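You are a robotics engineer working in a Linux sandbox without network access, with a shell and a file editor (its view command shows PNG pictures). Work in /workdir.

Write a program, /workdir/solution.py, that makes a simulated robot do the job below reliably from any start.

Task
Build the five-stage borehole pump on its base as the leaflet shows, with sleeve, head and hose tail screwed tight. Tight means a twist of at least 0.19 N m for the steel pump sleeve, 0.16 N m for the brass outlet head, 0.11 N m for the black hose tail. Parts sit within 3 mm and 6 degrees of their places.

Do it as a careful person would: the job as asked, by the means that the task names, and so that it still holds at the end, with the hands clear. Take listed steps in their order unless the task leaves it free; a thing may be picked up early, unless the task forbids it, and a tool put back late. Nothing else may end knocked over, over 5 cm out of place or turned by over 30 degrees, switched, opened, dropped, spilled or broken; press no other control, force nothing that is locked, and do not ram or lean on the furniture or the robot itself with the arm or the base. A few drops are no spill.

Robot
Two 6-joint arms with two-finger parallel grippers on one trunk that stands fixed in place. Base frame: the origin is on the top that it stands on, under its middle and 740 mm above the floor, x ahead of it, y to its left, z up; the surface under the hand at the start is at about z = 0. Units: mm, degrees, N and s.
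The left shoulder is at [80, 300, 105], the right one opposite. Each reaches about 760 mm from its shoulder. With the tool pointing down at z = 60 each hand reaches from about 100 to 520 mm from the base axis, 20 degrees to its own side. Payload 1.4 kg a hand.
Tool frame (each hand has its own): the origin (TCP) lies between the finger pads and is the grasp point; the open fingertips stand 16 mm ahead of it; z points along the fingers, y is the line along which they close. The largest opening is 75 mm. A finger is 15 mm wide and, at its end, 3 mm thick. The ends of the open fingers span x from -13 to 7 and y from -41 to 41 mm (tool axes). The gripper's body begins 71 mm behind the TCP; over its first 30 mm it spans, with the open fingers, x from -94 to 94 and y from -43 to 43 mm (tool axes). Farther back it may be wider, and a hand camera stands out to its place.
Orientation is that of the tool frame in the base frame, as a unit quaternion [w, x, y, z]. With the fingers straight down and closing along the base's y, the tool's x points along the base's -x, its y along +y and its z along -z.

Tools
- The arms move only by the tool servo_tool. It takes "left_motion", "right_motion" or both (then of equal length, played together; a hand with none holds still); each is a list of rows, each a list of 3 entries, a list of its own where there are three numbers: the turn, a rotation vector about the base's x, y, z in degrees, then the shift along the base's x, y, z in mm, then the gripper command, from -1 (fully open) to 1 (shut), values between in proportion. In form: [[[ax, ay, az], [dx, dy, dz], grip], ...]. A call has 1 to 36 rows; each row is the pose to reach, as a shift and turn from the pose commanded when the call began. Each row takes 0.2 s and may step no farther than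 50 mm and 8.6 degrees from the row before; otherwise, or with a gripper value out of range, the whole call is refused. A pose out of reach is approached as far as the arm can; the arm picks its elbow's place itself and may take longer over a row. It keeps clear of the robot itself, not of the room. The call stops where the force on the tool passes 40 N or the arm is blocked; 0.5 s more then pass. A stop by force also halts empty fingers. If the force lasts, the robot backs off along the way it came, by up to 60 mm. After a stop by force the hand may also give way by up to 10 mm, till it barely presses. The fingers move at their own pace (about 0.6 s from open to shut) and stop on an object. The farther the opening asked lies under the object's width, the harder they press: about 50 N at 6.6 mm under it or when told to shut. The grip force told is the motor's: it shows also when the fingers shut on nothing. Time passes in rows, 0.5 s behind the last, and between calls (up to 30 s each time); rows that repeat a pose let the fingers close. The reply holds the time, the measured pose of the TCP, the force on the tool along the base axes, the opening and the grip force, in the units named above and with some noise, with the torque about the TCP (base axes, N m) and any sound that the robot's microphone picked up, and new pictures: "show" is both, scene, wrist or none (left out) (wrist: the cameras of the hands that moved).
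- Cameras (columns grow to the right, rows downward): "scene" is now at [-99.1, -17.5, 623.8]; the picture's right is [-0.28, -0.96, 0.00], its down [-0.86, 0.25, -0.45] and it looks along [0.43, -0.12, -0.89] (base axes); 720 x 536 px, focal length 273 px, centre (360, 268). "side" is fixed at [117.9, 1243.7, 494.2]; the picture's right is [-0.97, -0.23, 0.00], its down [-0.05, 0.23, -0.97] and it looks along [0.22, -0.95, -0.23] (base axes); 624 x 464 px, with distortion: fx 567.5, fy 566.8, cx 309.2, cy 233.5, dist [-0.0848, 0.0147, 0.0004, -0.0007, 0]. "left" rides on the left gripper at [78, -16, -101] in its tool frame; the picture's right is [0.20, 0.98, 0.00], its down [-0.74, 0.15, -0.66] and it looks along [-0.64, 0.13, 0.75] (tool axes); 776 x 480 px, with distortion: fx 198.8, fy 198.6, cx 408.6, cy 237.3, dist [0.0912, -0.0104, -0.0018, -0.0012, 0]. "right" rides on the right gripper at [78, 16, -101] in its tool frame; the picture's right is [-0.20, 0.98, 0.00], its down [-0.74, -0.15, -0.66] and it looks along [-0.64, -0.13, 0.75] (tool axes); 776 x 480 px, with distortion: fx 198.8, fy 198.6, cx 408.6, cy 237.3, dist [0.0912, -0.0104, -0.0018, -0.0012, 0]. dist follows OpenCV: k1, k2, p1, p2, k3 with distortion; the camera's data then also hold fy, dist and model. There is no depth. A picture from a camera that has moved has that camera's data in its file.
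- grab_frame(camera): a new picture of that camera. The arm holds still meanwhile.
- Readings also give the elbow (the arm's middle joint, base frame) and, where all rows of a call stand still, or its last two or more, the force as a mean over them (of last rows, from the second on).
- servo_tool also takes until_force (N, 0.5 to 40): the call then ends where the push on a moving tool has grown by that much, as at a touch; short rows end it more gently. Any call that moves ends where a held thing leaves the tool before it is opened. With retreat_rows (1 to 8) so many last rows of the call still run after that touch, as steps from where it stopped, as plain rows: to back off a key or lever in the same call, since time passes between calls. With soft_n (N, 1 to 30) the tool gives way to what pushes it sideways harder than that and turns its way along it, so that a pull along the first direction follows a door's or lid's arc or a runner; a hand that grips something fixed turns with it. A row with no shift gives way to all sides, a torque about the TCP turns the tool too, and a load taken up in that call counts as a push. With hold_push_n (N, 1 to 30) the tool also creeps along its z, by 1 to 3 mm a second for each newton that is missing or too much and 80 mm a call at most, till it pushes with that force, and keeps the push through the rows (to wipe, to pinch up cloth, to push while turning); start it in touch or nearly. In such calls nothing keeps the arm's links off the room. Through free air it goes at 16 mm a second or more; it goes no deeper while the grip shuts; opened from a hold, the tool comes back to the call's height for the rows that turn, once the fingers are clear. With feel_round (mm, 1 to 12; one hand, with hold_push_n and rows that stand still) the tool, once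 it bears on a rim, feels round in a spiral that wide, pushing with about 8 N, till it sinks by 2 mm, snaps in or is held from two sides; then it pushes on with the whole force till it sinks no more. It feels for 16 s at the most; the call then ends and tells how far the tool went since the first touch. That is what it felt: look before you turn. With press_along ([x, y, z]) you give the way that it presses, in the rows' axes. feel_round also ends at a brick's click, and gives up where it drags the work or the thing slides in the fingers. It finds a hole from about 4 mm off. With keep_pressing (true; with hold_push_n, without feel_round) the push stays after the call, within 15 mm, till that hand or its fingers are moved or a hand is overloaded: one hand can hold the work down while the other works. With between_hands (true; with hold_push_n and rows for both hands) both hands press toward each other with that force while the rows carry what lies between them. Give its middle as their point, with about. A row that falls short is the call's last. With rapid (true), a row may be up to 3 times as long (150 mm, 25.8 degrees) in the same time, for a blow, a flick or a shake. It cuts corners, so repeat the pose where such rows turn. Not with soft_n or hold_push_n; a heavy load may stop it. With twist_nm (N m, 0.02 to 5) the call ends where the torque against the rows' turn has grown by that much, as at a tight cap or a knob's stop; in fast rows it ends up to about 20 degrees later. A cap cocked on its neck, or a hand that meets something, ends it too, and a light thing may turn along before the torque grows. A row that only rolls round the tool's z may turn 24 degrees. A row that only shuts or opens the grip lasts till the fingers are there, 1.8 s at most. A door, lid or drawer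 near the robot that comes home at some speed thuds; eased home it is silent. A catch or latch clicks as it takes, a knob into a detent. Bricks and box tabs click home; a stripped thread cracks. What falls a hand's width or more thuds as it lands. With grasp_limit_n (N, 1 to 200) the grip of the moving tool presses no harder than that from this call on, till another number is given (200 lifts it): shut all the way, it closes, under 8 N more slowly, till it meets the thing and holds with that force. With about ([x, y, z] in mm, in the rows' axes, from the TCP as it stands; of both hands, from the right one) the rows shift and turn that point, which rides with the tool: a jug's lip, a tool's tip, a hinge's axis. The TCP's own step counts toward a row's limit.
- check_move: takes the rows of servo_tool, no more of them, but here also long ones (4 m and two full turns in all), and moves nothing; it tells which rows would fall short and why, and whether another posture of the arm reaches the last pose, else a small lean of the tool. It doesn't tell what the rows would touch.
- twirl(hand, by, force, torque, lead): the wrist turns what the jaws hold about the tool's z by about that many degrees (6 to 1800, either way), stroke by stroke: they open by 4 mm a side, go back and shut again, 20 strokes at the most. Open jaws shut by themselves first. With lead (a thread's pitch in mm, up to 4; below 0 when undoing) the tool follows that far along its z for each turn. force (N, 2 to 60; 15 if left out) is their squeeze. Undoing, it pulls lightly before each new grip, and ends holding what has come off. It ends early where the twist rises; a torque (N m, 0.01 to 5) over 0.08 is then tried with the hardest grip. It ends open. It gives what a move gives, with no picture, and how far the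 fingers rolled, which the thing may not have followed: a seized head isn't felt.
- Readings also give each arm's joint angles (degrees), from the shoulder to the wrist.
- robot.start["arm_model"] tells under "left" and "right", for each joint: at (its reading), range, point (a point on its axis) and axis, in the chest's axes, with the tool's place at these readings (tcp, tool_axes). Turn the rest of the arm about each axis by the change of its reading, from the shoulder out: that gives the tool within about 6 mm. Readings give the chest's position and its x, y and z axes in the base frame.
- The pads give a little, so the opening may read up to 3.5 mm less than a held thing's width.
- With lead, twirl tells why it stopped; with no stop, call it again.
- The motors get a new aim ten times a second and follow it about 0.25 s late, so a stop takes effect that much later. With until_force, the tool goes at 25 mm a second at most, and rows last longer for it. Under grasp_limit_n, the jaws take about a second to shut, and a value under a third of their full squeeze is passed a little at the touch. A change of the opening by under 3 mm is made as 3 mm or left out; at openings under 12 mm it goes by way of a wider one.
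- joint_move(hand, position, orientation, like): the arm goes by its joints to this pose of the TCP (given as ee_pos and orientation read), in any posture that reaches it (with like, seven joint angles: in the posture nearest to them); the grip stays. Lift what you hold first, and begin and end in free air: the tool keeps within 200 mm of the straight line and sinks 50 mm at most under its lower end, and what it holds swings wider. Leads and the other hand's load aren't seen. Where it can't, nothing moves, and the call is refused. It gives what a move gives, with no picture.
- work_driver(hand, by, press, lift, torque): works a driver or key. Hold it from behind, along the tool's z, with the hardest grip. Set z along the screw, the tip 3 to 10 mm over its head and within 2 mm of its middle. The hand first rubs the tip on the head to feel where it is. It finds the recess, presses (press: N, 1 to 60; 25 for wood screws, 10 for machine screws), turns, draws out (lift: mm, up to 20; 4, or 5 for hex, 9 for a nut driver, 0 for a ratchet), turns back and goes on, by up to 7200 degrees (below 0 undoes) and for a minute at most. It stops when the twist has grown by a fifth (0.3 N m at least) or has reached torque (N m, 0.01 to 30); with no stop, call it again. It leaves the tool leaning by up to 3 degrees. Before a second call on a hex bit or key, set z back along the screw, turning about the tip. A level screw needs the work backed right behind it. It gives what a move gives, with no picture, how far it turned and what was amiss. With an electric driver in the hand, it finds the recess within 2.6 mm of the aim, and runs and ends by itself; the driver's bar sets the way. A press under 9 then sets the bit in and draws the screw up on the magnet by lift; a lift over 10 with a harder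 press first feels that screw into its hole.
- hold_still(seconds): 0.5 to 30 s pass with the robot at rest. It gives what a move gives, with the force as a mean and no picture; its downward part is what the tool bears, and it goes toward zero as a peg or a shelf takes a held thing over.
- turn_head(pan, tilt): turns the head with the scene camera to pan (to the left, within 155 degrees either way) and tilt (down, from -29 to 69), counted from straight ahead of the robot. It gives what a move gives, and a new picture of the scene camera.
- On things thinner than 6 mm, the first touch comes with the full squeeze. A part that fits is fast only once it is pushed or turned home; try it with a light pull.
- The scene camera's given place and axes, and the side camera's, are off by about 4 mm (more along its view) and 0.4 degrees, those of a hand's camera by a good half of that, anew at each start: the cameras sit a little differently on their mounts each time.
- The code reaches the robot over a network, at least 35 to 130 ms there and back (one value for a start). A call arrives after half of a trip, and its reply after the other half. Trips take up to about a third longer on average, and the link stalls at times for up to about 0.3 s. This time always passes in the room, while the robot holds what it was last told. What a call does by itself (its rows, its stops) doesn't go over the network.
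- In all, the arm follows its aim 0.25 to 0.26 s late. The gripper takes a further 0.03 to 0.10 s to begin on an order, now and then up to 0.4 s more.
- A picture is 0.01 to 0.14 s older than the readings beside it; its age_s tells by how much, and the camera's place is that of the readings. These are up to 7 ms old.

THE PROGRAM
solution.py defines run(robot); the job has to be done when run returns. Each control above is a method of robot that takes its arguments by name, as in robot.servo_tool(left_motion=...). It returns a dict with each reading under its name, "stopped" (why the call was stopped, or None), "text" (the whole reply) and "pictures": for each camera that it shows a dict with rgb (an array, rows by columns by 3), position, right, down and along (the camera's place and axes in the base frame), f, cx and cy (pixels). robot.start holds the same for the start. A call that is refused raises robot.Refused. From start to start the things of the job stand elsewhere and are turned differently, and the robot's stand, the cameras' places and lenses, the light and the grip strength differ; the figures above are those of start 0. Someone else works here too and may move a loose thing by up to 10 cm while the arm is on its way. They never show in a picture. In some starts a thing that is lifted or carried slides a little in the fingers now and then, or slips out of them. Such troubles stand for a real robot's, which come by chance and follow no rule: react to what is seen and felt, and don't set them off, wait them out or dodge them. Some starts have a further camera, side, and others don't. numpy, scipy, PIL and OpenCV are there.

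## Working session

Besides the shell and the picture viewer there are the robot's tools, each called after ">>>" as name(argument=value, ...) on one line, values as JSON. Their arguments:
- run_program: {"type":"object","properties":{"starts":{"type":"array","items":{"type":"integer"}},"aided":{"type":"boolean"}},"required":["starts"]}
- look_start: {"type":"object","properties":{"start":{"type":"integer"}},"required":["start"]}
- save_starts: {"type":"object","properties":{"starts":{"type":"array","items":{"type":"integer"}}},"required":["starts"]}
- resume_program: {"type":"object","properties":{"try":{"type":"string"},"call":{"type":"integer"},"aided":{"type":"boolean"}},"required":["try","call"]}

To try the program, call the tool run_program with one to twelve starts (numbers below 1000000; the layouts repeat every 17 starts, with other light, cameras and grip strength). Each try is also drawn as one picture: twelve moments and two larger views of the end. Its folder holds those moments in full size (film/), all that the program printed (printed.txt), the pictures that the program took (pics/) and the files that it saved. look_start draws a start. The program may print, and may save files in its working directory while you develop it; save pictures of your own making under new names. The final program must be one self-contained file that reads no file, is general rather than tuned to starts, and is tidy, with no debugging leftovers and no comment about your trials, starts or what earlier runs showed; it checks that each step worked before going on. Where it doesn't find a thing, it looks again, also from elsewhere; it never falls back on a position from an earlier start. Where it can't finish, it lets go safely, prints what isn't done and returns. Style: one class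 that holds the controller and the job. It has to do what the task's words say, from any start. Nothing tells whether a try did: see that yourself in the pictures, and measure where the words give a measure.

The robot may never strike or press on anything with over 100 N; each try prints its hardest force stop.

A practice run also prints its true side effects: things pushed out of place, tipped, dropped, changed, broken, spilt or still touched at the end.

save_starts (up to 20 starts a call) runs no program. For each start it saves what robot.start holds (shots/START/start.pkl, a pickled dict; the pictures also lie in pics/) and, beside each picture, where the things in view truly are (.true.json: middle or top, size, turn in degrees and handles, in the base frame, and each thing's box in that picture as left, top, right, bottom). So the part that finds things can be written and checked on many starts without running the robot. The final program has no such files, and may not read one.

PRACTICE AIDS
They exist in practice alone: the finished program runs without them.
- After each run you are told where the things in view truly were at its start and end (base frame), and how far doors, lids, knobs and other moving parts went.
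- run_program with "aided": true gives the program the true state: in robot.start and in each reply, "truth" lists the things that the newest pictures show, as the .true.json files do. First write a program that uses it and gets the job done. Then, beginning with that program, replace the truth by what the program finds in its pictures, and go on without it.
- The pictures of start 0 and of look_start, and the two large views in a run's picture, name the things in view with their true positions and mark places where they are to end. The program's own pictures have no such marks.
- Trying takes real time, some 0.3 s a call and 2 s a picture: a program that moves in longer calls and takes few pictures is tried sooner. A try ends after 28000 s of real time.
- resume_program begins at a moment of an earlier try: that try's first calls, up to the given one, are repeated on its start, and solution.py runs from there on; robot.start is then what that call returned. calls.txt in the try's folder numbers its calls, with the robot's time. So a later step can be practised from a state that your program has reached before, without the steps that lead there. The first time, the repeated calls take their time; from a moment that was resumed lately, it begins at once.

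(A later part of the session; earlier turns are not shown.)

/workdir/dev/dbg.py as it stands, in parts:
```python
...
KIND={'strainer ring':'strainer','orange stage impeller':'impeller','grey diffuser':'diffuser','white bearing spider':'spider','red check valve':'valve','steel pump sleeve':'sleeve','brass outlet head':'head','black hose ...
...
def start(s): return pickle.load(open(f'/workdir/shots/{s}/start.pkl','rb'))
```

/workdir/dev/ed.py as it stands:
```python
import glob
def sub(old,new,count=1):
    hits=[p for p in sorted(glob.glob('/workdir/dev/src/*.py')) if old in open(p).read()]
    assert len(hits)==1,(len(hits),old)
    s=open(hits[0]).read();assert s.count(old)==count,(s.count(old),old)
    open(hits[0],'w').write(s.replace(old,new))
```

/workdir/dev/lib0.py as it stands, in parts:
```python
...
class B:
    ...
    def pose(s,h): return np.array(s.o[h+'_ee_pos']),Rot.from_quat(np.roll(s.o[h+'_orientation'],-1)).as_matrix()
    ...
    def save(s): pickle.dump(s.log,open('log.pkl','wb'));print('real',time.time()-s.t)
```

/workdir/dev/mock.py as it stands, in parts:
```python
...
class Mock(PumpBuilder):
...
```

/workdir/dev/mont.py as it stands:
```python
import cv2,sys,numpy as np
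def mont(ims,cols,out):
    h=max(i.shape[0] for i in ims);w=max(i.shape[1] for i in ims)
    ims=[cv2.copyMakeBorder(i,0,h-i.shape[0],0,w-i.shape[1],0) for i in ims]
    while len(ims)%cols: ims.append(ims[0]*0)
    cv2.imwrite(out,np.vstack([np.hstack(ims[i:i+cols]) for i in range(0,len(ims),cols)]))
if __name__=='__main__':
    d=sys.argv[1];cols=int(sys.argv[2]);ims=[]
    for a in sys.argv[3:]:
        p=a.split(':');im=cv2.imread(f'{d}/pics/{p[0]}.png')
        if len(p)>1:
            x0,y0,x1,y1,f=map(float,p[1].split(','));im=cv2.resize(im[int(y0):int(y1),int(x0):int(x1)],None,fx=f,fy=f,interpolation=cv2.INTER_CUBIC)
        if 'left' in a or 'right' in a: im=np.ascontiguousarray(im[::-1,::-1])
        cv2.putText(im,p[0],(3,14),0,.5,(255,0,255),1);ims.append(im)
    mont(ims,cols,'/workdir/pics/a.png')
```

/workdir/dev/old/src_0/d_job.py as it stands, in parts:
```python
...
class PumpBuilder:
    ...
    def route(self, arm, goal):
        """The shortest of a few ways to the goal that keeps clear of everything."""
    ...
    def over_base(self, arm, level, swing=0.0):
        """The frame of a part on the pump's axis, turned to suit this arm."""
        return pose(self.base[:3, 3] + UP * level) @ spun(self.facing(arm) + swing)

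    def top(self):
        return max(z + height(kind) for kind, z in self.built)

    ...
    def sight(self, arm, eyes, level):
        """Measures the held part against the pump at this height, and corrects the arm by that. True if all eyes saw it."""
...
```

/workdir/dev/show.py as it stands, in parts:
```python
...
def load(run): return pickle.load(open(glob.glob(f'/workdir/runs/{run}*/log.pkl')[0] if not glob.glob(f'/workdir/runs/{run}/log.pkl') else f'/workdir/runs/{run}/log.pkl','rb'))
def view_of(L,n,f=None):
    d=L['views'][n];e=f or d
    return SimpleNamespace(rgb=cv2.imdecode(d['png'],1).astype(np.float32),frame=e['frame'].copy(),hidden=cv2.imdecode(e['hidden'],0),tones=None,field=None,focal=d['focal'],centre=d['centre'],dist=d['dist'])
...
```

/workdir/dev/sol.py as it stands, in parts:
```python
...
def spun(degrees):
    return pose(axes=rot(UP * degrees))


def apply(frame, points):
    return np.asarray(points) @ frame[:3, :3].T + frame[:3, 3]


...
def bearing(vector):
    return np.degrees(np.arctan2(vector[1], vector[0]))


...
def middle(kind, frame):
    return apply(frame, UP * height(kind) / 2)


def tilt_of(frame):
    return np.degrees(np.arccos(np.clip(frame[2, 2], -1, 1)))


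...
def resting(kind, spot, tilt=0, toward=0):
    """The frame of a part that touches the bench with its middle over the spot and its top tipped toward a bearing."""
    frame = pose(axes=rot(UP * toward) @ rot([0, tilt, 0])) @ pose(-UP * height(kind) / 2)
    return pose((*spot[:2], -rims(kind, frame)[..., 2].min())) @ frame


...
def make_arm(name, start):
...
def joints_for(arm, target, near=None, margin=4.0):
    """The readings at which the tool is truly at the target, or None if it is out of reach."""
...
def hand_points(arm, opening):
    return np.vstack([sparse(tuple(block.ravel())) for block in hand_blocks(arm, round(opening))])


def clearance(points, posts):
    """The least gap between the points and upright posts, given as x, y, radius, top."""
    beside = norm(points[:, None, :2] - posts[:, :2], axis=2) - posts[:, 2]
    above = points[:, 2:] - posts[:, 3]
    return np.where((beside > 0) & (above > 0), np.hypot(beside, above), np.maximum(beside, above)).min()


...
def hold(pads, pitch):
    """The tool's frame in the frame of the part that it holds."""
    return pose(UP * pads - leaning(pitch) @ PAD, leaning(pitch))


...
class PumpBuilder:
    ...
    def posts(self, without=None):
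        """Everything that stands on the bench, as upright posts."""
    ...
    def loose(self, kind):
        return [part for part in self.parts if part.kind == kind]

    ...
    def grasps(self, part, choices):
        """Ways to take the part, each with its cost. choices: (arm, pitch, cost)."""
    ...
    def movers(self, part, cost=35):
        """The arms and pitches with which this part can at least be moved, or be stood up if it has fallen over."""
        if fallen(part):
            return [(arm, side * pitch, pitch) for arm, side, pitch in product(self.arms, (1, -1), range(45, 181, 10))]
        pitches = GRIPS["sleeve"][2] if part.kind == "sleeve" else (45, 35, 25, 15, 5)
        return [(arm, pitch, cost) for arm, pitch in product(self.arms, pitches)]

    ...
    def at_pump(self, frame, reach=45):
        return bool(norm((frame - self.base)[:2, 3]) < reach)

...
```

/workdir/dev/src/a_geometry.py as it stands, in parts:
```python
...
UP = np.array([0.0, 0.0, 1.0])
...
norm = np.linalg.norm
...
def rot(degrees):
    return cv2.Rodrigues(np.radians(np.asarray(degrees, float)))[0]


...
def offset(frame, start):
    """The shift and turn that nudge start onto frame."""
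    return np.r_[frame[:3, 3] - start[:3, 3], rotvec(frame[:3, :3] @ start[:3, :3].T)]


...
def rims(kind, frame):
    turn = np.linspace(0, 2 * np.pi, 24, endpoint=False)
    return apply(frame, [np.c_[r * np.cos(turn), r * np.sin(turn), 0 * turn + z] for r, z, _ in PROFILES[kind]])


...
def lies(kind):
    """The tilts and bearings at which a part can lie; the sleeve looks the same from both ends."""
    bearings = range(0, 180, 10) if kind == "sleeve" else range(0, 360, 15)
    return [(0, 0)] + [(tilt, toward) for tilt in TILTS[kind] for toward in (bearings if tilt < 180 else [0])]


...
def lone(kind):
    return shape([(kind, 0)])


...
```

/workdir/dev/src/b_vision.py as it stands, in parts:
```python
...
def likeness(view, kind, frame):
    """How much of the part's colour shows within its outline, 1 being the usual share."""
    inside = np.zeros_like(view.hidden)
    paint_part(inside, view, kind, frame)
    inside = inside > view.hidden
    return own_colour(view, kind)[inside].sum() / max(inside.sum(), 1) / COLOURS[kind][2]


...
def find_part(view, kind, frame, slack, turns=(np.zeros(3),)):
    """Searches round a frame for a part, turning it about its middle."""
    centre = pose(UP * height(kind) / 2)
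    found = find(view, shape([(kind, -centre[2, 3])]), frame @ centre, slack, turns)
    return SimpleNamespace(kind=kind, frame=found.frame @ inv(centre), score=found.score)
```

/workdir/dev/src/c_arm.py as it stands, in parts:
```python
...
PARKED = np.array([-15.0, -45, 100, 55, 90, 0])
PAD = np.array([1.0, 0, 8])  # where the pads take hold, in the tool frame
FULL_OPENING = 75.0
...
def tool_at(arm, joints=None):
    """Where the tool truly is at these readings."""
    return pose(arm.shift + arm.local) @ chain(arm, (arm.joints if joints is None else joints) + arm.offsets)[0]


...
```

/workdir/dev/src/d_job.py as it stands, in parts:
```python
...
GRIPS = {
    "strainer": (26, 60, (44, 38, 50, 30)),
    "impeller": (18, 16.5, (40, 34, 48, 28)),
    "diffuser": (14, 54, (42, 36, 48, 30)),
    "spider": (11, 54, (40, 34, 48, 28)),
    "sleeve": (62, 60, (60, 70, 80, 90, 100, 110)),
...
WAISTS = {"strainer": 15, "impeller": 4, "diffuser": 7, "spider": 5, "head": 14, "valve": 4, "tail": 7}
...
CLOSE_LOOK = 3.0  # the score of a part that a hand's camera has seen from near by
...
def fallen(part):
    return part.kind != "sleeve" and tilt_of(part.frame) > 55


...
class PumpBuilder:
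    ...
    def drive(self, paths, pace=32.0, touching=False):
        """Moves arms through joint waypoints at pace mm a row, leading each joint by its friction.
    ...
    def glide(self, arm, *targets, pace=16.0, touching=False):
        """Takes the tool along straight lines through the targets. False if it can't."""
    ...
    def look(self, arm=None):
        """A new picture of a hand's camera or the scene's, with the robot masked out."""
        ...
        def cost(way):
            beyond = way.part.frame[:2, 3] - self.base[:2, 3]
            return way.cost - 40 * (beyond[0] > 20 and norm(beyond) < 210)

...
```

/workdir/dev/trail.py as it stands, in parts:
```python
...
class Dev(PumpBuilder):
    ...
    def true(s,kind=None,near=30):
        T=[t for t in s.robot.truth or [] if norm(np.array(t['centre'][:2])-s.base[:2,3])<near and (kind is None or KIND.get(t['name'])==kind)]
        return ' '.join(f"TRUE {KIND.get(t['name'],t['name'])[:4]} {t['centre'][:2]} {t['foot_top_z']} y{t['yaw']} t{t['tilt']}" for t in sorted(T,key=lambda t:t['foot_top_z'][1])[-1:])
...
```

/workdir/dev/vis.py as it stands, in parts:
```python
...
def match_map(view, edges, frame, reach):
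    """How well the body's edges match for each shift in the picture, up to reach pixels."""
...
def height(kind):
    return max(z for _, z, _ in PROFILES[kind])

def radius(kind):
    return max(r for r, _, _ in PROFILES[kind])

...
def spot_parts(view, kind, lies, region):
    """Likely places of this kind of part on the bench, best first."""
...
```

```bash
cd /workdir; sed -n 415,426p runs/028_start102/calls.txt | cut -c1-260; cd dev; cat lst.py; python3 lst.py 028_start117 570 604 | cut -c1-220; sed -n '/===== 13 head/,$p' ../runs/028_start117/out.txt | head -20 | cut -c1-180
```

```text
415 777.1 s servo_tool
416 777.2 s grab_frame
417 786.8 s servo_tool
418 786.9 s grab_frame
419 789.4 s servo_tool
420 790.6 s servo_tool
421 791.8 s servo_tool
422 793.3 s servo_tool
423 795.0 s servo_tool
424 801.9 s servo_tool
425 803.4 s servo_tool
426 803.6 s grab_frame
"""lst.py RUN FROMCALL TOCALL : calls, views and finds"""
import sys
from show import *
import __main__
L=load(sys.argv[1]);a,b=int(sys.argv[2]),int(sys.argv[3])
for n in range(a,min(b,len(L['calls']))+1):
    name,k,o=L['calls'][n-1]
    if name=='servo_tool':
        for h in('left','right'):
            if h+'_motion' in k: print(n,h[0],len(k[h+'_motion']),'g',round(k[h+'_motion'][-1][2],2),o[h+'_ee_pos'],[round(x,1) for x in o[h+'_joint angles'] ],'F',o[h+'_force'],o[h+'_moment'],'o',o[h+'_opening'],o['stopped'] or '')
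    elif name!='grab_frame': print(n,name,k)
    for i,v in enumerate(L['views']):
        if v['call']==n:
            print(n,'view',i,v['cam'],' | '.join(f"f{j} {'fing' if f['model'].fixed is not None else f['model'].shown[-1][0][:5]} {f['res'].score:.2f} {offset(f['res'].frame,f['prior'])[:5].round(1)}" for j,f in enumerate(L['finds']) if f['view']==i))
570 r 3 g 1.0 [369.8, -221.4, 227.4] [14.2, -18.4, 0.0, 105.8, 46.9, 89.9, -0.2] F [0.4, 1.5, -1.5] [-0.03, 0.02, -0.01] o 59.1 
571 view 171 right f243 head 0.65 [ 0.1 -0.2 -0.1  0.2 -0.4] | f244 sleev 0.71 [ 0.4  0.1 -0.8  0.1 -0.1]
572 view 172 left f245 head 0.59 [-1.7 -3.  -3.4  0.3 -0.3] | f246 sleev 0.66 [-2.5 -1.1 -2.   0.2  0. ]
573 r 2 g 1.0 [368.7, -221.0, 224.3] [14.4, -18.0, 0.0, 105.7, 47.6, 90.0, -0.2] F [-0.4, -0.1, -5.0] [0.04, -0.04, -0.01] o 59.1 
574 view 173 right f247 head 0.64 [-0.1 -0.3  0.   0.2  0.2] | f248 sleev 0.70 [ 0.7  0.8 -1.6  0.   0.1]
575 view 174 left f249 head 0.63 [-1.7 -3.6 -2.3  0.1 -0.1] | f250 sleev 0.66 [-2.3 -0.8 -2.   0.1  0.1]
576 r 5 g 1.0 [369.3, -219.5, 215.2] [14.6, -18.4, 0.0, 108.1, 45.4, 89.9, -0.1] F [0.3, 1.2, -2.3] [-0.04, 0.05, 0.04] o 59.1 
577 view 175 right f251 head 0.49 [ 0.4 -0.2 -0.3  0.1  0.3] | f252 sleev 0.76 [ 0.7  0.8  0.4  0.1 -0. ]
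578 view 176 left f253 head 0.52 [-2.3 -2.2 -3.1  0.1  0.1] | f254 sleev 0.64 [-2.8 -0.5 -1.6  0.   0.1]
579 r 3 g -1.0 [370.3, -219.8, 220.2] [14.5, -19.1, 0.0, 108.2, 44.7, 90.0, -0.2] F [-0.2, 0.0, -0.1] [0.01, 0.02, -0.01] o 74.9 
580 r 10 g -1.0 [301.4, -238.2, 231.4] [14.1, -32.5, 0.0, 112.0, 54.9, 89.5, -0.7] F [0.9, 0.6, 0.7] [-0.02, -0.04, -0.03] o 74.9 
581 view 177 right f255 head 0.67 [-1.1 -1.1 -3.3  0.   1.7] | f256 sleev 0.85 [ 1.5 -0.4  0.5  0.1 -0.1]
582 view 178 left f257 head 0.69 [-2.3 -0.5 -7.3  0.5  0. ] | f258 sleev 0.64 [-2.3 -0.4 -1.5  0.   0.1]
583 r 10 g -1.0 [262.8, -358.3, 360.4] [-15.5, -44.8, 0.0, 99.6, 54.9, 90.6, -0.1] F [-0.6, -0.5, -1.8] [-0.03, -0.01, -0.04] o 74.9 
584 l 15 g -0.08 [272.5, 353.8, 368.5] [-11.0, -44.8, 0.0, 100.3, 51.4, 94.5, 0.9] F [0.1, -0.3, 0.6] [0.01, -0.02, -0.02] o 40.6 
585 l 3 g -0.08 [260.2, 355.4, 353.6] [-15.2, -45.5, 0.0, 100.6, 55.6, 90.5, 0.6] F [1.3, -0.5, -1.7] [-0.02, 0.0, 0.03] o 40.6 
586 l 18 g -0.08 [315.4, -108.2, 222.8] [56.8, 24.9, 0.0, 57.2, 59.2, 84.9, -6.2] F [-1.4, 2.7, -1.7] [0.03, 0.02, 0.01] o 40.6 
587 view 179 left f259 head 0.72 [-2.4 -0.  -4.5  0.5  1. ] | f260 sleev 0.63 [-1.6 -0.7  1.2 -0.1  0.1]
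588 l 19 g -0.08 [265.9, 354.0, 358.5] [-11.1, -45.1, 0.0, 100.7, 53.9, 94.9, 1.6] F [0.6, -0.9, 0.0] [0.01, -0.01, 0.0] o 40.6 
589 l 3 g -0.08 [264.5, 355.5, 357.6] [-15.0, -45.3, 0.0, 100.7, 54.1, 90.4, 0.7] F [0.6, -0.3, -0.5] [0.02, -0.02, 0.06] o 40.6 
590 r 9 g -1.0 [365.9, -217.7, 252.1] [16.2, -15.0, 0.0, 96.1, 55.8, 93.6, 5.4] F [-1.2, -0.5, -1.5] [0.0, -0.08, 0.01] o 74.9 
591 view 180 right f261 head 0.53 [ 0.8 -0.   3.4 -0.5 -0.5]
592 r 5 g -1.0 [368.9, -219.4, 220.7] [16.2, -18.0, 0.0, 106.4, 47.0, 94.3, 4.8] F [0.0, -0.1, 1.7] [-0.02, 0.03, 0.01] o 74.9 
593 r 4 g -1.0 [368.7, -219.1, 212.7] [16.2, -18.2, 0.0, 108.3, 45.6, 94.2, 4.9] F [0.5, 0.5, 1.3] [-0.01, 0.02, -0.01] o 74.9 
594 r 3 g 1.0 [368.5, -219.0, 212.2] [16.3, -18.3, 0.0, 108.5, 45.4, 94.4, 4.9] F [-0.1, -1.1, 0.0] [-0.01, 0.07, 0.04] o 59.1 
595 r 4 g 1.0 [370.2, -219.4, 228.3] [16.3, -17.5, 0.0, 104.5, 48.1, 94.5, 4.9] F [-1.2, -0.1, -4.5] [0.03, 0.02, -0.03] o 59.1 
596 r 6 g 1.0 [368.7, -219.2, 261.7] [16.2, -15.4, 0.0, 95.1, 55.3, 94.4, 4.9] F [-1.6, -0.8, -5.0] [0.0, -0.02, 0.01] o 59.1 
597 r 16 g 1.0 [185.7, 41.7, 82.3] [69.9, -7.4, 0.0, 130.8, 11.2, 90.4, 0.8] F [-1.1, -0.8, -3.6] [-0.03, -0.01, 0.0] o 59.1 
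598 view 181 right f262 head 0.60 [ 0.2 -0.3  1.1 -0.   1.1]
599 r 6 g 1.0 [187.3, 40.5, 45.3] [69.8, -4.1, 0.0, 137.7, 0.1, 90.8, 0.9] F [-1.1, 0.6, -2.7] [-0.04, 0.04, 0.0] o 59.1 
600 r 6 g 1.0 [188.5, 44.2, 35.7] [69.8, -2.6, 0.0, 140.0, -5.5, 90.8, 0.9] F [-1.6, -2.4, 1.5] [-0.06, 0.13, 0.05] o 59.1 
601 r 3 g -1.0 [188.5, 46.3, 37.3] [69.9, -2.6, 0.0, 140.0, -6.1, 90.7, 0.9] F [0.5, 0.3, 0.3] [-0.02, -0.02, 0.01] o 74.9 
602 r 7 g -1.0 [186.0, 34.4, 77.5] [69.7, -8.4, 0.0, 132.7, 10.4, 90.8, 0.7] F [0.6, -0.2, -1.2] [0.04, -0.03, 0.01] o 74.9 
[553 1065s v164 f235] ===== 13 head  
[555 1069s v165 f235]  pick r h44 c17 head [ 344. -486.   19.] t0 b0 s1.69
[569 1091s v170 f242]    sight r [  1.    1.4 199.9] tilt [-0.3  0. ] F [ 0.3  0.8 -1.9] o 59.1 
[572 1093s v172 f246]    sight r [  1.2  -0.7 193.9] tilt [-0.9  0. ] F [ 0.8  1.3 -1.5] o 59.1 
[575 1095s v174 f250]    sight r [ -0.4  -0.7 191.4] tilt [0.1 0.1] F [-0.4  0.  -5. ] o 59.1 
[578 1098s v176 f254]    sight r [  0.2  -0.  181.2] tilt [0.2 0. ] F [ 0.6  1.1 -2.3] o 59.1 TRUE head [371.0, -220.0] [184.0, 223.0] y-30.0 t1
[578 1098s v176 f254]   enter True calls 9 rim 187.5 r [  0.2  -0.  181.2] tilt [0.2 0. ] F [ 0.6  1.1 -2.3] o 59.1
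[582 1102s v178 f258]   inspect [-0.  -0.2 -5.1  0.2  0.7] 3.0 TRUE head [371.0, -220.0] [181.0, 219.0] y-30.0 t0
[584 1109s v178 f258] TRAVEL FAILED park
[587 1115s v179 f260]   INSPECT [-0.2  0.  -5.7  0.6  0.9] 3.0 TRUE head [371.0, -220.0] [181.0, 219.0] y-30.0 t0
[588 1120s v179 f260] TRAVEL FAILED park
[589 1121s v179 f260]  pick r h44 c44 head [ 372. -216.  197.] t1 b-34 s3.00
[602 1144s v181 f262]  SET DOWN head [190.  40.  19.] t0 b0 s2.00
Traceback (most recent call last):
  File "solution.py", line 1811, in run
    try: experiment(d) if 'experiment' in globals() else d.build()
                                                         ~~~~~~~^^
  File "solution.py", line 1750, in build
    self.advance()
    ~~~~~~~~~~~~^^
```

```bash
cd /workdir/dev; cat > t43.py <<'E'
import pickle,sys,time
from sol import *
import sol
from mock import Mock
np.set_printoptions(precision=0,suppress=True,linewidth=200)
def st(f):
    s=Mock.__new__(Mock);s.__dict__.update(pickle.load(open(f,'rb'))[0]);s.out=[];return s
if __name__=='__main__':
    s=st('../runs/028_start115/state_543_1040.00.pkl')
    for p in s.parts: print(p.kind,middle(p.kind,p.frame),tilt_of(p.frame),bearing(p.frame[:3,2]),p.score)
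    print(np.array(s.furniture)[:,:2].T)
    p=s.loose('impeller')[0]
    for fr in (p.frame,resting('impeller',middle('impeller',p.frame),144,176)):
        p.frame=fr
        W=s.grasps(p,s.movers(p));print(len(W),[(w.arm.name[0],round(w.cost)) for w in W][:20])
        a=s.arms[0];hand=hand_points(a,62)
        for pitch in (-95,-105,-115,-125,-135,-145):
            out=[]
            for spin in range(0,360,10):
                tool=p.frame@spun(spin)@hold(4,pitch)
                if abs(tool[2,1])<.05:
                    P=apply(tool,hand);low=joints_for(a,tool)
                    out.append((spin,round(P[:,2].min()),round(P[hand[:,2]<-30,2].min()),round(clearance(P,s.posts(without=p))),low))
            print(pitch,out)
E
OMP_NUM_THREADS=1 python3 t43.py; python3 -c "
from sol import *
import pickle
a=make_arm('left',pickle.load(open('../shots/0/start.pkl','rb')));print(a.limits,a.points,a.axes,a.zero)"
```

```text
impeller [510. 222.   7.] 144.86861834047468 176.10895204738125 3.0
sleeve [132.  85.  30.] 90.0 29.999999999999996 1.46847403049469
tail [ 331. -415.   23.] 0.0 0.0 1.7422034740447998
valve [ 366. -100.   13.] 0.0 0.0 1.7303105592727661
head [150. -29.  19.] 0.0 0.0 1.729820728302002
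diffuser [ 189. -298.   10.] 0.0 0.0 1.6542916297912598
spider [420. 360.   6.] 0.0 0.0 2
[[ 813.  813.  813.  813.  813.  813.  813.  809.  809.  809.  809.  809.  809.  809.  809.  809.  809.  809.  809.  809.  809.  809.  809.  809.  809.  809.  809.  809.  809.  808.  804.  804.
   804.  804.  804.  800.  799.  799.  799.  799.  799.  799.  799.  799.  799.  799.  799.  799.  799.  799.  799.  799.  799.  799.  799.  799.  799.  799.  685.  580.  580.  573.  573.  570.
   570.  570.  570.  570.  570.  570.  570.  570.  570.  564.  557.  557.  554.  554.  554.  551.  551.  551.  551.  551.  551.  551.  551.  551.  551.]
 [ 732.  715.  699.  682.  665.  649.  632.  614.  597.  581.  564.  547.  531.  514.  498.  481.  464.  448.  431.  415.  398.  381.  365.  348.  332.  315.  298.  282.  265. -731. -265. -282.
  -298. -315. -332. -347. -364. -380. -397. -413. -430. -446. -463. -479. -496. -512. -529. -545. -562. -579. -595. -612. -628. -645. -661. -678. -694. -711.  231.  -29. -217. -187. -201.  -43.
   -58.  -72.  -86. -101. -115. -129. -144. -158. -172.  -15.   14.   -0.   56.   42.   28.  198.  183.  169.  155.  141.  127.  113.   99.   84.   70.]]
0 []
-95 [(170, 1, 5, 5, array([ 14.,  19., 121.,  -9., 103.,   6.])), (350, -149, -149, -24, None)]
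-105 [(170, 1, 28, -15, array([ 13.,  23., 108.,   9., 101.,   7.])), (350, -138, -138, -21, None)]
-115 [(170, 1, 48, -24, array([12., 29., 95., 27., 99.,  8.])), (350, -122, -122, -17, None)]
-125 [(170, 2, 53, -20, array([11., 37., 79., 44., 97.,  9.])), (350, -102, -102, -20, None)]
-135 [(170, 2, 56, -24, array([11., 48., 59., 63., 95.,  9.])), (350, -79, -79, -24, None)]
-145 [(170, 3, 56, -20, None), (350, -52, -52, -24, None)]
2 [('l', 143), ('l', 138)]
-95 [(0, -146, -146, -23, None), (180, 7, 12, 4, array([ 12.,  18., 120.,  -7.,  97.,   4.]))]
-105 [(0, -135, -135, -23, None), (180, 7, 35, -16, array([ 11.,  22., 108.,  11.,  95.,   5.]))]
-115 [(0, -120, -120, -19, None), (180, 7, 55, -24, array([11., 29., 94., 28., 94.,  5.]))]
-125 [(0, -100, -100, -19, None), (180, 8, 60, -20, array([10., 38., 77., 46., 93.,  5.]))]
-135 [(0, -77, -77, -23, None), (180, 8, 63, -23, array([10., 49., 57., 65., 92.,  5.]))]
-145 [(0, -51, -51, -23, None), (180, 9, 62, -18, None)]
[[-148.  173.]
 [ -88.  118.]
 [   2.  175.]
 [ -88.   88.]
 [   2.  178.]
 [-118.  118.]] [[ 60.  300.   64. ]
 [ 80.  299.8 104.9]
 [190.4 298.7 344.8]
 [442.3 296.3 357.4]
 [481.6 296.  283.3]
 [442.1 296.  248.1]] [[ 0.          0.         -1.        ]
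 [ 0.00949957  0.99995488  0.        ]
 [ 0.00949957  0.99995488  0.        ]
 [ 0.00949957  0.99995488  0.        ]
 [ 0.99995343 -0.00949956 -0.00169992]
 [ 0.00180008  0.01060045  0.99994219]] [ 0.55 24.71 76.19 79.2  89.39  0.66]
```

```bash
cd /workdir; python3 -c "
from PIL import Image
a=Image.open('start0/pics/000_scene.png');b=Image.open('start0/pics/000_side.png')
c=Image.open('runs/028_start115/film.png');print(c.size)
im=Image.new('RGB',(1344,536));im.paste(a,(0,0));im.paste(b,(720,0));im.save('pics/a.png')
c.thumbnail((1400,1400));c.save('pics/b.png')"
```

```text
(1280, 1000)
```

View /workdir/pics/b.png

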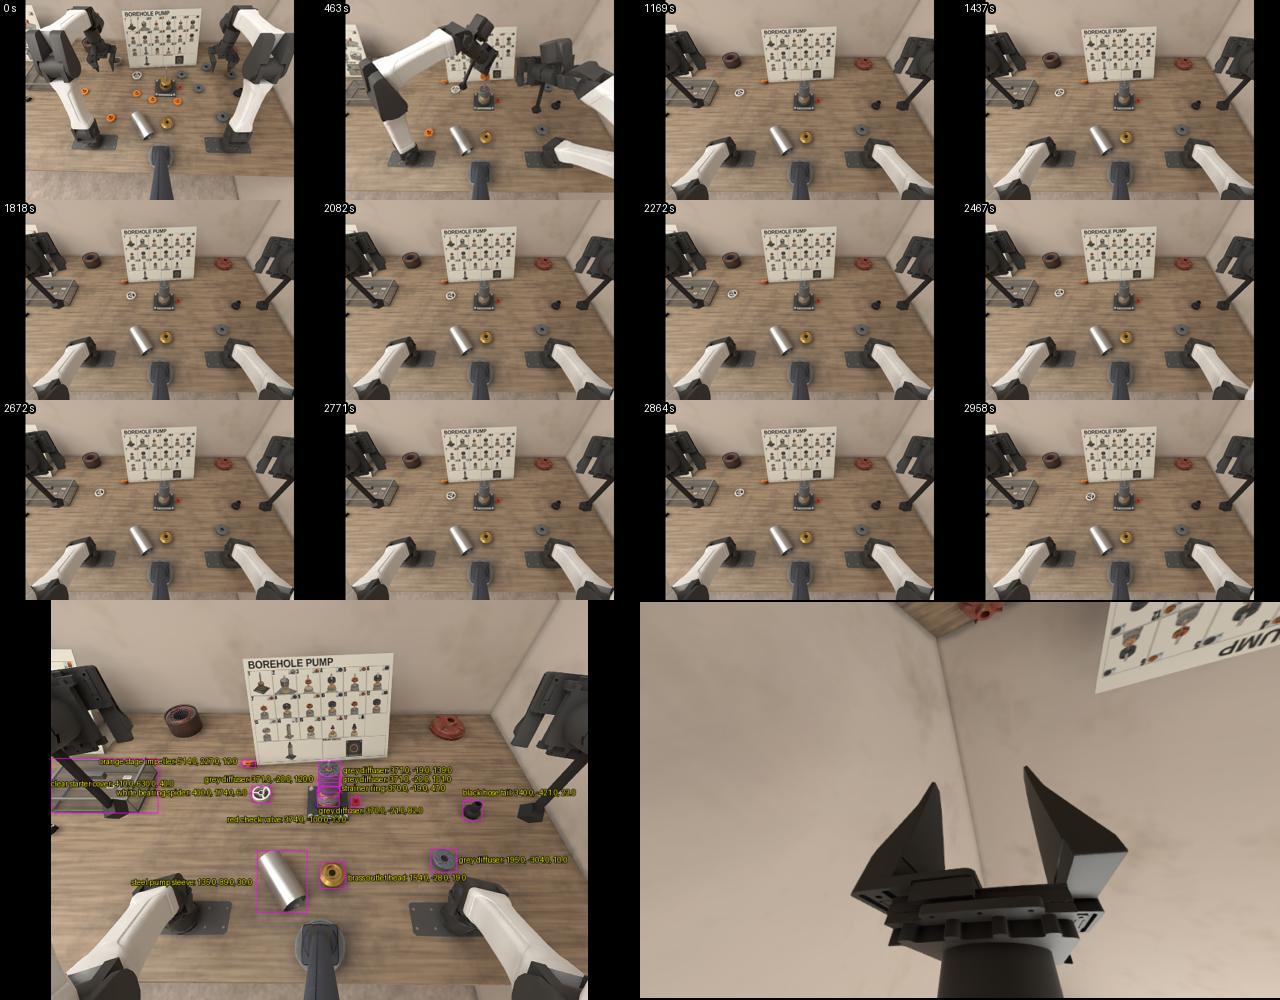

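```bash
cd /workdir/dev; python3 - <<'E'
import json,glob
for n in range(17):
    T={}
    for f in glob.glob(f'../shots/{n}/pics/*.true.json'):
        for t in json.load(open(f))['things']: T[t['name']+str(t['centre'])]=t
    from dbg import KIND
    print(n,[(t['name'][:14],t['centre'],t.get('size'),t.get('yaw')) for t in T.values() if t['name'] not in KIND or 'sleeve' in t['name']])
E
cat > t44.py <<'E'
from show import *
for run in ('028_start103','028_start112','028_start117','028_start118'):
    L=load(run);out=[]
    for i,f in enumerate(L['finds']):
        m=f['model']
        if m.fixed is None and len(m.shown)==1 and f['slack'][2]==2:
            k=m.shown[0][0];v=view_of(L,f['view'],f);F=f['res'].frame@pose(UP*m.shown[0][1])
            out.append(f"{k[:3]}{f['res'].score:.2f}/{likeness(v,k,F):.1f}/{offset(f['res'].frame,f['prior'])[2]:.0f}")
    print(run,*out)
E
OMP_NUM_THREADS=1 python3 t44.py
```

```text
0 [('steel pump sle', [240.0, -19.0, 30.0], [60.0, 60.0, 127.0], -163.0)]
1 [('steel pump sle', [359.0, 363.0, 30.0], [60.0, 60.0, 127.0], 35.0)]
2 [('steel pump sle', [456.0, 92.0, 30.0], [60.0, 60.0, 127.0], 29.0)]
3 [('steel pump sle', [323.0, 277.0, 30.0], [60.0, 60.0, 127.0], -140.0)]
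4 [('steel pump sle', [398.0, 28.0, 64.0], [60.0, 60.0, 127.0], -76.0)]
5 [('steel pump sle', [463.0, 19.0, 30.0], [60.0, 60.0, 127.0], 90.0)]
6 [('steel pump sle', [163.0, 170.0, 30.0], [60.0, 60.0, 127.0], -122.0)]
7 [('steel pump sle', [465.0, 19.0, 30.0], [60.0, 60.0, 127.0], -69.0)]
8 [('steel pump sle', [418.0, 75.0, 30.0], [60.0, 60.0, 127.0], -15.0)]
9 [('steel pump sle', [185.0, -8.0, 30.0], [60.0, 60.0, 127.0], -44.0)]
10 [('steel pump sle', [582.0, 451.0, 30.0], [60.0, 60.0, 127.0], -86.0)]
11 [('steel pump sle', [438.0, 312.0, 30.0], [60.0, 60.0, 127.0], 124.0)]
12 [('steel pump sle', [198.0, 365.0, 30.0], [60.0, 60.0, 127.0], 145.0)]
13 [('steel pump sle', [135.0, 89.0, 30.0], [60.0, 60.0, 127.0], 33.0)]
14 [('steel pump sle', [229.0, -48.0, 30.0], [60.0, 60.0, 127.0], 166.0)]
15 [('steel pump sle', [456.0, -98.0, 30.0], [60.0, 60.0, 127.0], -133.0)]
16 [('steel pump sle', [481.0, 130.0, 30.0], [60.0, 60.0, 127.0], 121.0)]
028_start103 str0.63/1.6/-2 imp0.82/1.2/-0 dif0.29/0.0/9 dif0.25/0.0/3 dif0.71/0.4/-1 imp0.80/1.2/-0 dif0.67/0.4/1 imp0.79/1.2/-0 dif0.68/1.1/-1 imp0.82/1.2/-0 dif0.71/1.0/-0 imp0.75/0.6/1 dif0.65/1.1/2 spi0.92/1.3/-2 sle0.68/1.3/-0 sle0.64/1.3/1 hea0.58/1.2/-1 val0.85/1.3/-0 val0.87/1.3/0 tai0.67/1.1/-0 tai0.73/1.1/0
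028_start112 str0.68/1.5/-3 imp0.83/1.2/-1 dif0.73/1.1/2 imp0.84/1.2/4 dif0.68/1.2/-1 imp0.73/1.0/6 dif0.73/0.9/0 imp0.83/1.2/-1 imp0.81/1.2/-0 dif0.62/0.9/-3 imp0.78/1.2/1 dif0.63/0.5/-3 spi0.90/1.5/-2 spi0.89/1.5/0 sle0.80/1.3/-1 sle0.82/1.3/0 sle0.82/1.3/0 hea0.57/1.2/-5 hea0.56/1.1/2
028_start117 str0.61/1.5/2 str0.61/1.4/3 str0.66/1.4/1 imp0.80/1.2/0 dif0.70/1.0/-0 imp0.82/1.2/0 dif0.09/0.0/-0 dif0.67/0.9/2 imp0.78/1.1/8 dif0.66/1.0/3 imp0.78/0.7/5 imp0.78/0.7/1 dif0.69/0.2/1 imp0.80/1.2/-0 imp0.78/1.2/0 imp0.82/1.1/5 dif0.65/0.9/1 spi0.93/0.6/3 sle0.62/1.5/2 hea0.59/1.2/1 hea0.53/1.0/3
028_start118 str0.13/0.6/2 str0.64/1.6/-4 str0.64/1.6/0 imp0.82/1.2/5 imp0.80/1.2/0 dif0.67/1.1/-2 imp0.80/1.2/-1 dif0.70/0.3/1 dif0.68/0.3/1 imp0.77/1.1/3 imp0.78/1.2/1 dif0.69/1.1/-0 imp0.79/1.2/1 dif0.63/1.1/3 dif0.65/1.1/1 imp0.80/1.2/-2 dif0.64/1.1/-2 dif0.67/1.1/1 spi0.91/1.6/1 spi0.91/1.5/1 sle0.62/1.5/-4 hea0.55/1.3/0 hea0.58/1.2/1 hea0.54/1.1/4
```

View /workdir/pics/a.png

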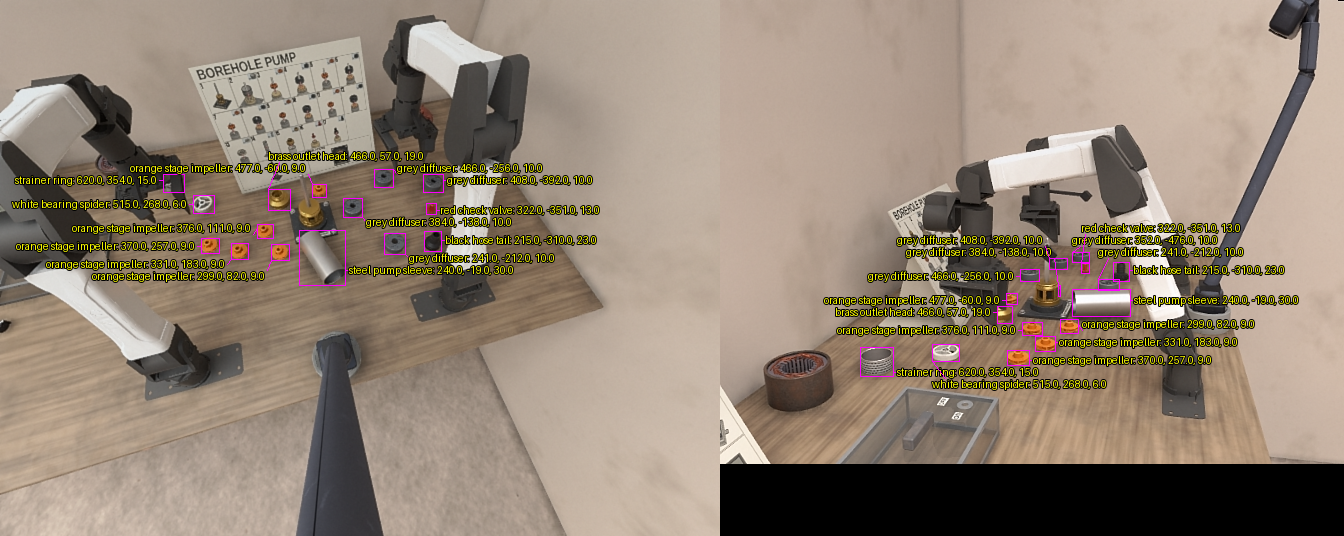

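```bash
cd /workdir/dev; cp -r src old/src_1; cat > e1.py <<'E'
from ed import sub
# logging crash
sub('''self.reversed = kind == "head" and sunk''','''self.reversed = kind == "head" and bool(sunk)''')
# travel finishes a move that it fell short of
sub('''    def travel(self, arm, goal):
        """Moves to the goal by the shortest of a few ways that keeps clear of everything."""
''','''    def route(self, arm, goal):
        """The shortest of a few ways to the goal that keeps clear of everything."""
''')
sub('''        return self.drive([(arm, path or [goal])])

''','''        return path or [goal]

    def travel(self, arm, goal):
        """Moves to the goal, going on once more if the arm falls short. False if it doesn't get there."""
        return any(self.drive([(arm, self.route(arm, goal))]) for _ in range(2))

''')
sub('''            for _ in range(2):
                if abs(arm.joints - PARKED).max() > 4:
                    self.travel(arm, PARKED)
''','''            if abs(arm.joints - PARKED).max() > 4:
                self.travel(arm, PARKED)
''')
# survey: the work area lies round the base
sub('''near &= (ground[..., 0] > 20) & (abs(ground[..., 1]) < 600)''','''near &= (ground[..., 0] > 20) & (abs(ground[..., 1] - self.base[1, 3]) < 600)''')
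sub('''likely = part.score > 0.9 + max(abs(spot[1]) - 500, 0) / 120 and not mistaken''','''likely = part.score > 0.9 + max(abs(spot[1] - self.base[1, 3]) - 480, 0) / 120 and not mistaken''')
sub('''        found = [part for kind in sorted(set(needed)) for part in spot_parts(view, kind, region, clutter)]
''','''        found = [part for kind in sorted(set(needed))
                 for part in spot_parts(view, kind, region, clutter, kind == "sleeve" or kind in self.dropped)]
''')
sub('''def spot_parts(view, kind, region, clutter):
    """Likely parts of this kind on the bench, within a region of the picture."""''','''def spot_parts(view, kind, region, clutter, any_way_up):
    """Likely parts of this kind on the bench, within a region of the picture."""''')
sub('''for lie in lies(kind) if kind == "sleeve" else [(0, 0)]:''','''for lie in lies(kind) if any_way_up else [(0, 0)]:''')
E
python3 e1.py; python3 - <<'E'
import json,glob
from dbg import KIND
BY={4:-121,16:-121,6:-70,10:80,15:-221}
for n in range(17):
    T={}
    for f in glob.glob(f'../shots/{n}/pics/*.true.json'):
        for t in json.load(open(f))['things']: T[t['name']+str(t['centre'])]=t
    ys=[t['centre'][1]-BY.get(n,-20) for t in T.values() if t['name'] in KIND]
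    print(n,len(ys),min(ys),max(ys),[(t['name'][:14],t['centre']) for t in T.values() if t['name'] not in KIND])
E
```

```text
0 16 -456.0 374.0 []
1 16 -297.0 414.0 []
2 16 -421.0 454.0 []
3 16 -444.0 455.0 []
4 16 -354.0 437.0 []
5 16 -419.0 396.0 []
6 16 -416.0 402.0 []
7 16 -444.0 381.0 []
8 16 -368.0 360.0 []
9 16 -421.0 381.0 []
10 16 -401.0 409.0 []
11 16 -415.0 332.0 []
12 16 -353.0 435.0 []
13 16 -401.0 450.0 []
14 16 -407.0 353.0 []
15 16 -362.0 417.0 []
16 16 -421.0 385.0 []
```

```bash
cd /workdir/dev; cat > e2.py <<'E'
from ed import sub
sub('''- 480, 0) / 120 and not mistaken''','''- 460, 0) / 200 and not mistaken''')
sub('''        """The part as the hand's camera sees it, or None. One that may have fallen is tried in all its lies."""
        view, kind, frames = self.look(arm), part.kind, [part.frame]
        if kind in self.dropped and slack > 5 and not self.at_pump(part.frame):
            trials = [resting(kind, middle(kind, part.frame), *lie) for lie in lies(kind)]
            trials.sort(key=lambda frame: -match_map(view, lone(kind), frame, 36).max())
            frames += trials[:3] + [frame for frame in trials[3:] if abs(frame[2, 2]) > 0.99]
        found = []
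        for frame in frames:
            askew, tipped = slack / 2 if abs(frame[2, 2]) < 0.9 else 0.01, 3 if kind in self.dropped else 0.5
            turns = UP * np.array([-8, -4, 0, 4, 8] if askew > 2.5 else [0])[:, None]
            found.append(find_part(view, kind, frame, [slack, slack, 2, tipped, tipped, askew], turns))
        best = max(found, key=lambda seen: seen.score + 0.03 * (seen is found[0]))
        return best if best.score > 0.28 else None
''','''        """The part as the hand's camera sees it, or None. One that may have fallen is tried in all its lies."""
        view, kind = self.look(arm), part.kind
        tipped = 3 if kind in self.dropped and kind != "sleeve" else 0.5

        def seen(frame):
            askew = slack / 2 if abs(frame[2, 2]) < 0.9 else 0.01
            turns = UP * np.array([-8, -4, 0, 4, 8] if askew > 2.5 else [0])[:, None]
            return find_part(view, kind, frame, [slack, slack, 2, tipped, tipped, askew], turns)

        found = [seen(part.frame)]
        if slack > 5 and not self.at_pump(part.frame) and (kind in self.dropped or found[0].score < 0.5):
            trials = [resting(kind, middle(kind, part.frame), *lie) for lie in lies(kind)]
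            trials.sort(key=lambda frame: -match_map(view, lone(kind), frame, 36).max())
            found += [seen(frame) for k, frame in enumerate(trials) if k < 3 or abs(frame[2, 2]) > 0.99]
        best = max(found, key=lambda result: result.score + 0.03 * (result is found[0]))
        return best if best.score > 0.42 and likeness(view, kind, best.frame) > 0.1 else None
''')
sub('''        """Ways to take the part, each with its cost. choices: (arm, pitch, cost)."""
        kind, posts = part.kind, self.posts(without=part)
        pads, width = (WAISTS[kind], 2 * radius(kind)) if fallen(part) else GRIPS[kind][:2]
        opening = min(width + 20, FULL_OPENING)
        rise = max(40, rims(kind, part.frame)[..., 2].max() - apply(part.frame, UP * pads)[2] + 32)
        if self.at_pump(part.frame):
            rise = max(rise, self.top() + 15 - part.frame[2, 3])
''','''        """Ways to take the part, each with its cost. choices: (arm, the pads' height, pitch, cost)."""
        kind, posts = part.kind, self.posts(without=part)
        width = 2 * radius(kind) if fallen(part) else GRIPS[kind][1]
        opening = min(width + 20, FULL_OPENING)
        least = max(40, self.top() + 15 - part.frame[2, 3] if self.at_pump(part.frame) else 0)
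''')
sub('''        for arm, pitch, cost in choices:
            hand, obstacles = hand_points(arm, opening), self.obstacles(arm, part)
''','''        for arm, pads, pitch, cost in choices:
            hand, obstacles = hand_points(arm, opening), self.obstacles(arm, part)
''')
sub('''                low = joints_for(arm, tool)
                high = None''','''                low = joints_for(arm, tool)
                rise = max(least, rims(kind, part.frame)[..., 2].max() - apply(tool, PAD)[2] + 32)
                high = None''')
sub('''        """The arms and pitches with which this part can be fitted, each with a cost."""
        low = seat + 45 * (kind == "sleeve")
''','''        """The holds with which this part can be fitted, each with a cost."""
        low, (pads, _, pitches) = seat + 45 * (kind == "sleeve"), GRIPS[kind]
''')
sub('''enumerate(GRIPS[kind][2])):
            tools = (self.over_base(arm, *where) @ hold(GRIPS[kind][0], pitch) for where in poses)''','''enumerate(pitches)):
            tools = (self.over_base(arm, *where) @ hold(pads, pitch) for where in poses)''')
sub('''choices.append((arm, pitch, 6 * rank''','''choices.append((arm, pads, pitch, 6 * rank''')
sub('''        """The arms and pitches with which this part can at least be moved, or be stood up if it has fallen over."""
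        if fallen(part):
            return [(arm, side * pitch, pitch) for arm, side, pitch in product(self.arms, (1, -1), range(45, 181, 10))]
        pitches = GRIPS["sleeve"][2] if part.kind == "sleeve" else (45, 35, 25, 15, 5)
        return [(arm, pitch, cost) for arm, pitch in product(self.arms, pitches)]
''','''        """The holds with which this part can at least be moved, or be stood up if it has fallen over."""
        pads, _, pitches = GRIPS[part.kind]
        if fallen(part):
            holds = [(WAISTS[part.kind], side * pitch, pitch) for side in (1, -1) for pitch in range(40, 181, 6)]
        elif part.kind == "sleeve":
            holds = [(pads, pitch, cost) for pitch in pitches] + [(*end, cost + 25) for end in SLEEVE_ENDS]
        else:
            holds = [(pads, pitch, cost) for pitch in (45, 35, 25, 15, 5)]
        return [(arm, *way) for arm in self.arms for way in holds]
''')
sub('''# How each threaded part is turned''','''# The pads' heights and pitches at which a sleeve that is hemmed in can be taken by one end.
SLEEVE_ENDS = ((105, 45), (105, 60), (105, 75), (22, 105), (22, 120), (22, 135))
# How each threaded part is turned''')
sub('''            if seen.frame[:3, 2] @ part.frame[:3, 2] < 0.9:
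                self.parts.append(SimpleNamespace(kind=part.kind, frame=seen.frame, score=CLOSE_LOOK))
                return False
            tipping = np.cross(part.frame[:3, 2], seen.frame[:3, 2])
            part.frame = pose(seen.frame[:3, 3], rot(np.degrees(tipping)) @ part.frame[:3, :3])
            above = pose(UP * way.rise) @ part.frame @ way.grip
            if norm(offset(above, tool_at(arm))[:2]) < 5:
                break
            self.glide(arm, above)
        return True
''','''            alike = seen.frame[:3, 2] @ part.frame[:3, 2] > 0.9
            tipping = np.cross(part.frame[:3, 2], seen.frame[:3, 2])
            part.frame = pose(seen.frame[:3, 3], rot(np.degrees(tipping)) @ part.frame[:3, :3])
            grasp = part.frame @ way.grip
            above = pose(UP * way.rise) @ grasp
            if not alike or any(joints_for(arm, tool, arm.joints, 1.5) is None for tool in (grasp, above)):
                self.parts.append(SimpleNamespace(kind=part.kind, frame=grounded(seen), score=CLOSE_LOOK))
                return False
            if norm(offset(above, tool_at(arm))[:2]) < 5:
                break
            self.glide(arm, above)
        return True
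''')
sub('''"""Brings the open hand over the part, by sight. False if the part isn't there or lies another way."""''','''"""Brings the open hand over the part, by sight. False if the part isn't there or needs another grasp."""''')
sub('''def footprint(part):''','''def grounded(part):
    """The part's frame, moved up or down till it touches the bench."""
    return pose(-UP * rims(part.kind, part.frame)[..., 2].min()) @ part.frame


def footprint(part):''')
sub('''arm.held = SimpleNamespace(kind=part.kind, width=arm.opening, frame=frame)''','''arm.held = SimpleNamespace(kind=part.kind, width=min(arm.opening, way.width - 1), frame=frame)''')
sub('''        flops = [(tilt, 0) for tilt in (15, -15, 30, -30, 40, -40) if kind != "sleeve"]
''','''        tipping = 0 if kind == "sleeve" else bearing((height(kind) / 2, radius(kind)))
        flops = [(sign * tilt, 0) for tilt in np.arange(10, tipping - 1, 10) for sign in (1, -1)]
''')
sub('''[fitter for fitter, _, _ in fitters]''','''[fitter[0] for fitter in fitters]''')
E
python3 e2.py; grep -n "def fetch" -A 32 src/d_job.py | head -5
```

```text
574:    def fetch(self, kind, seat):
575-        """Gets a part into a hand that can fit it, by way of a better place or lie on the bench if need be."""
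576-        fitters = self.fitters(kind, seat)
577-        for attempt in range(10):
578-            self.search(kind)
```

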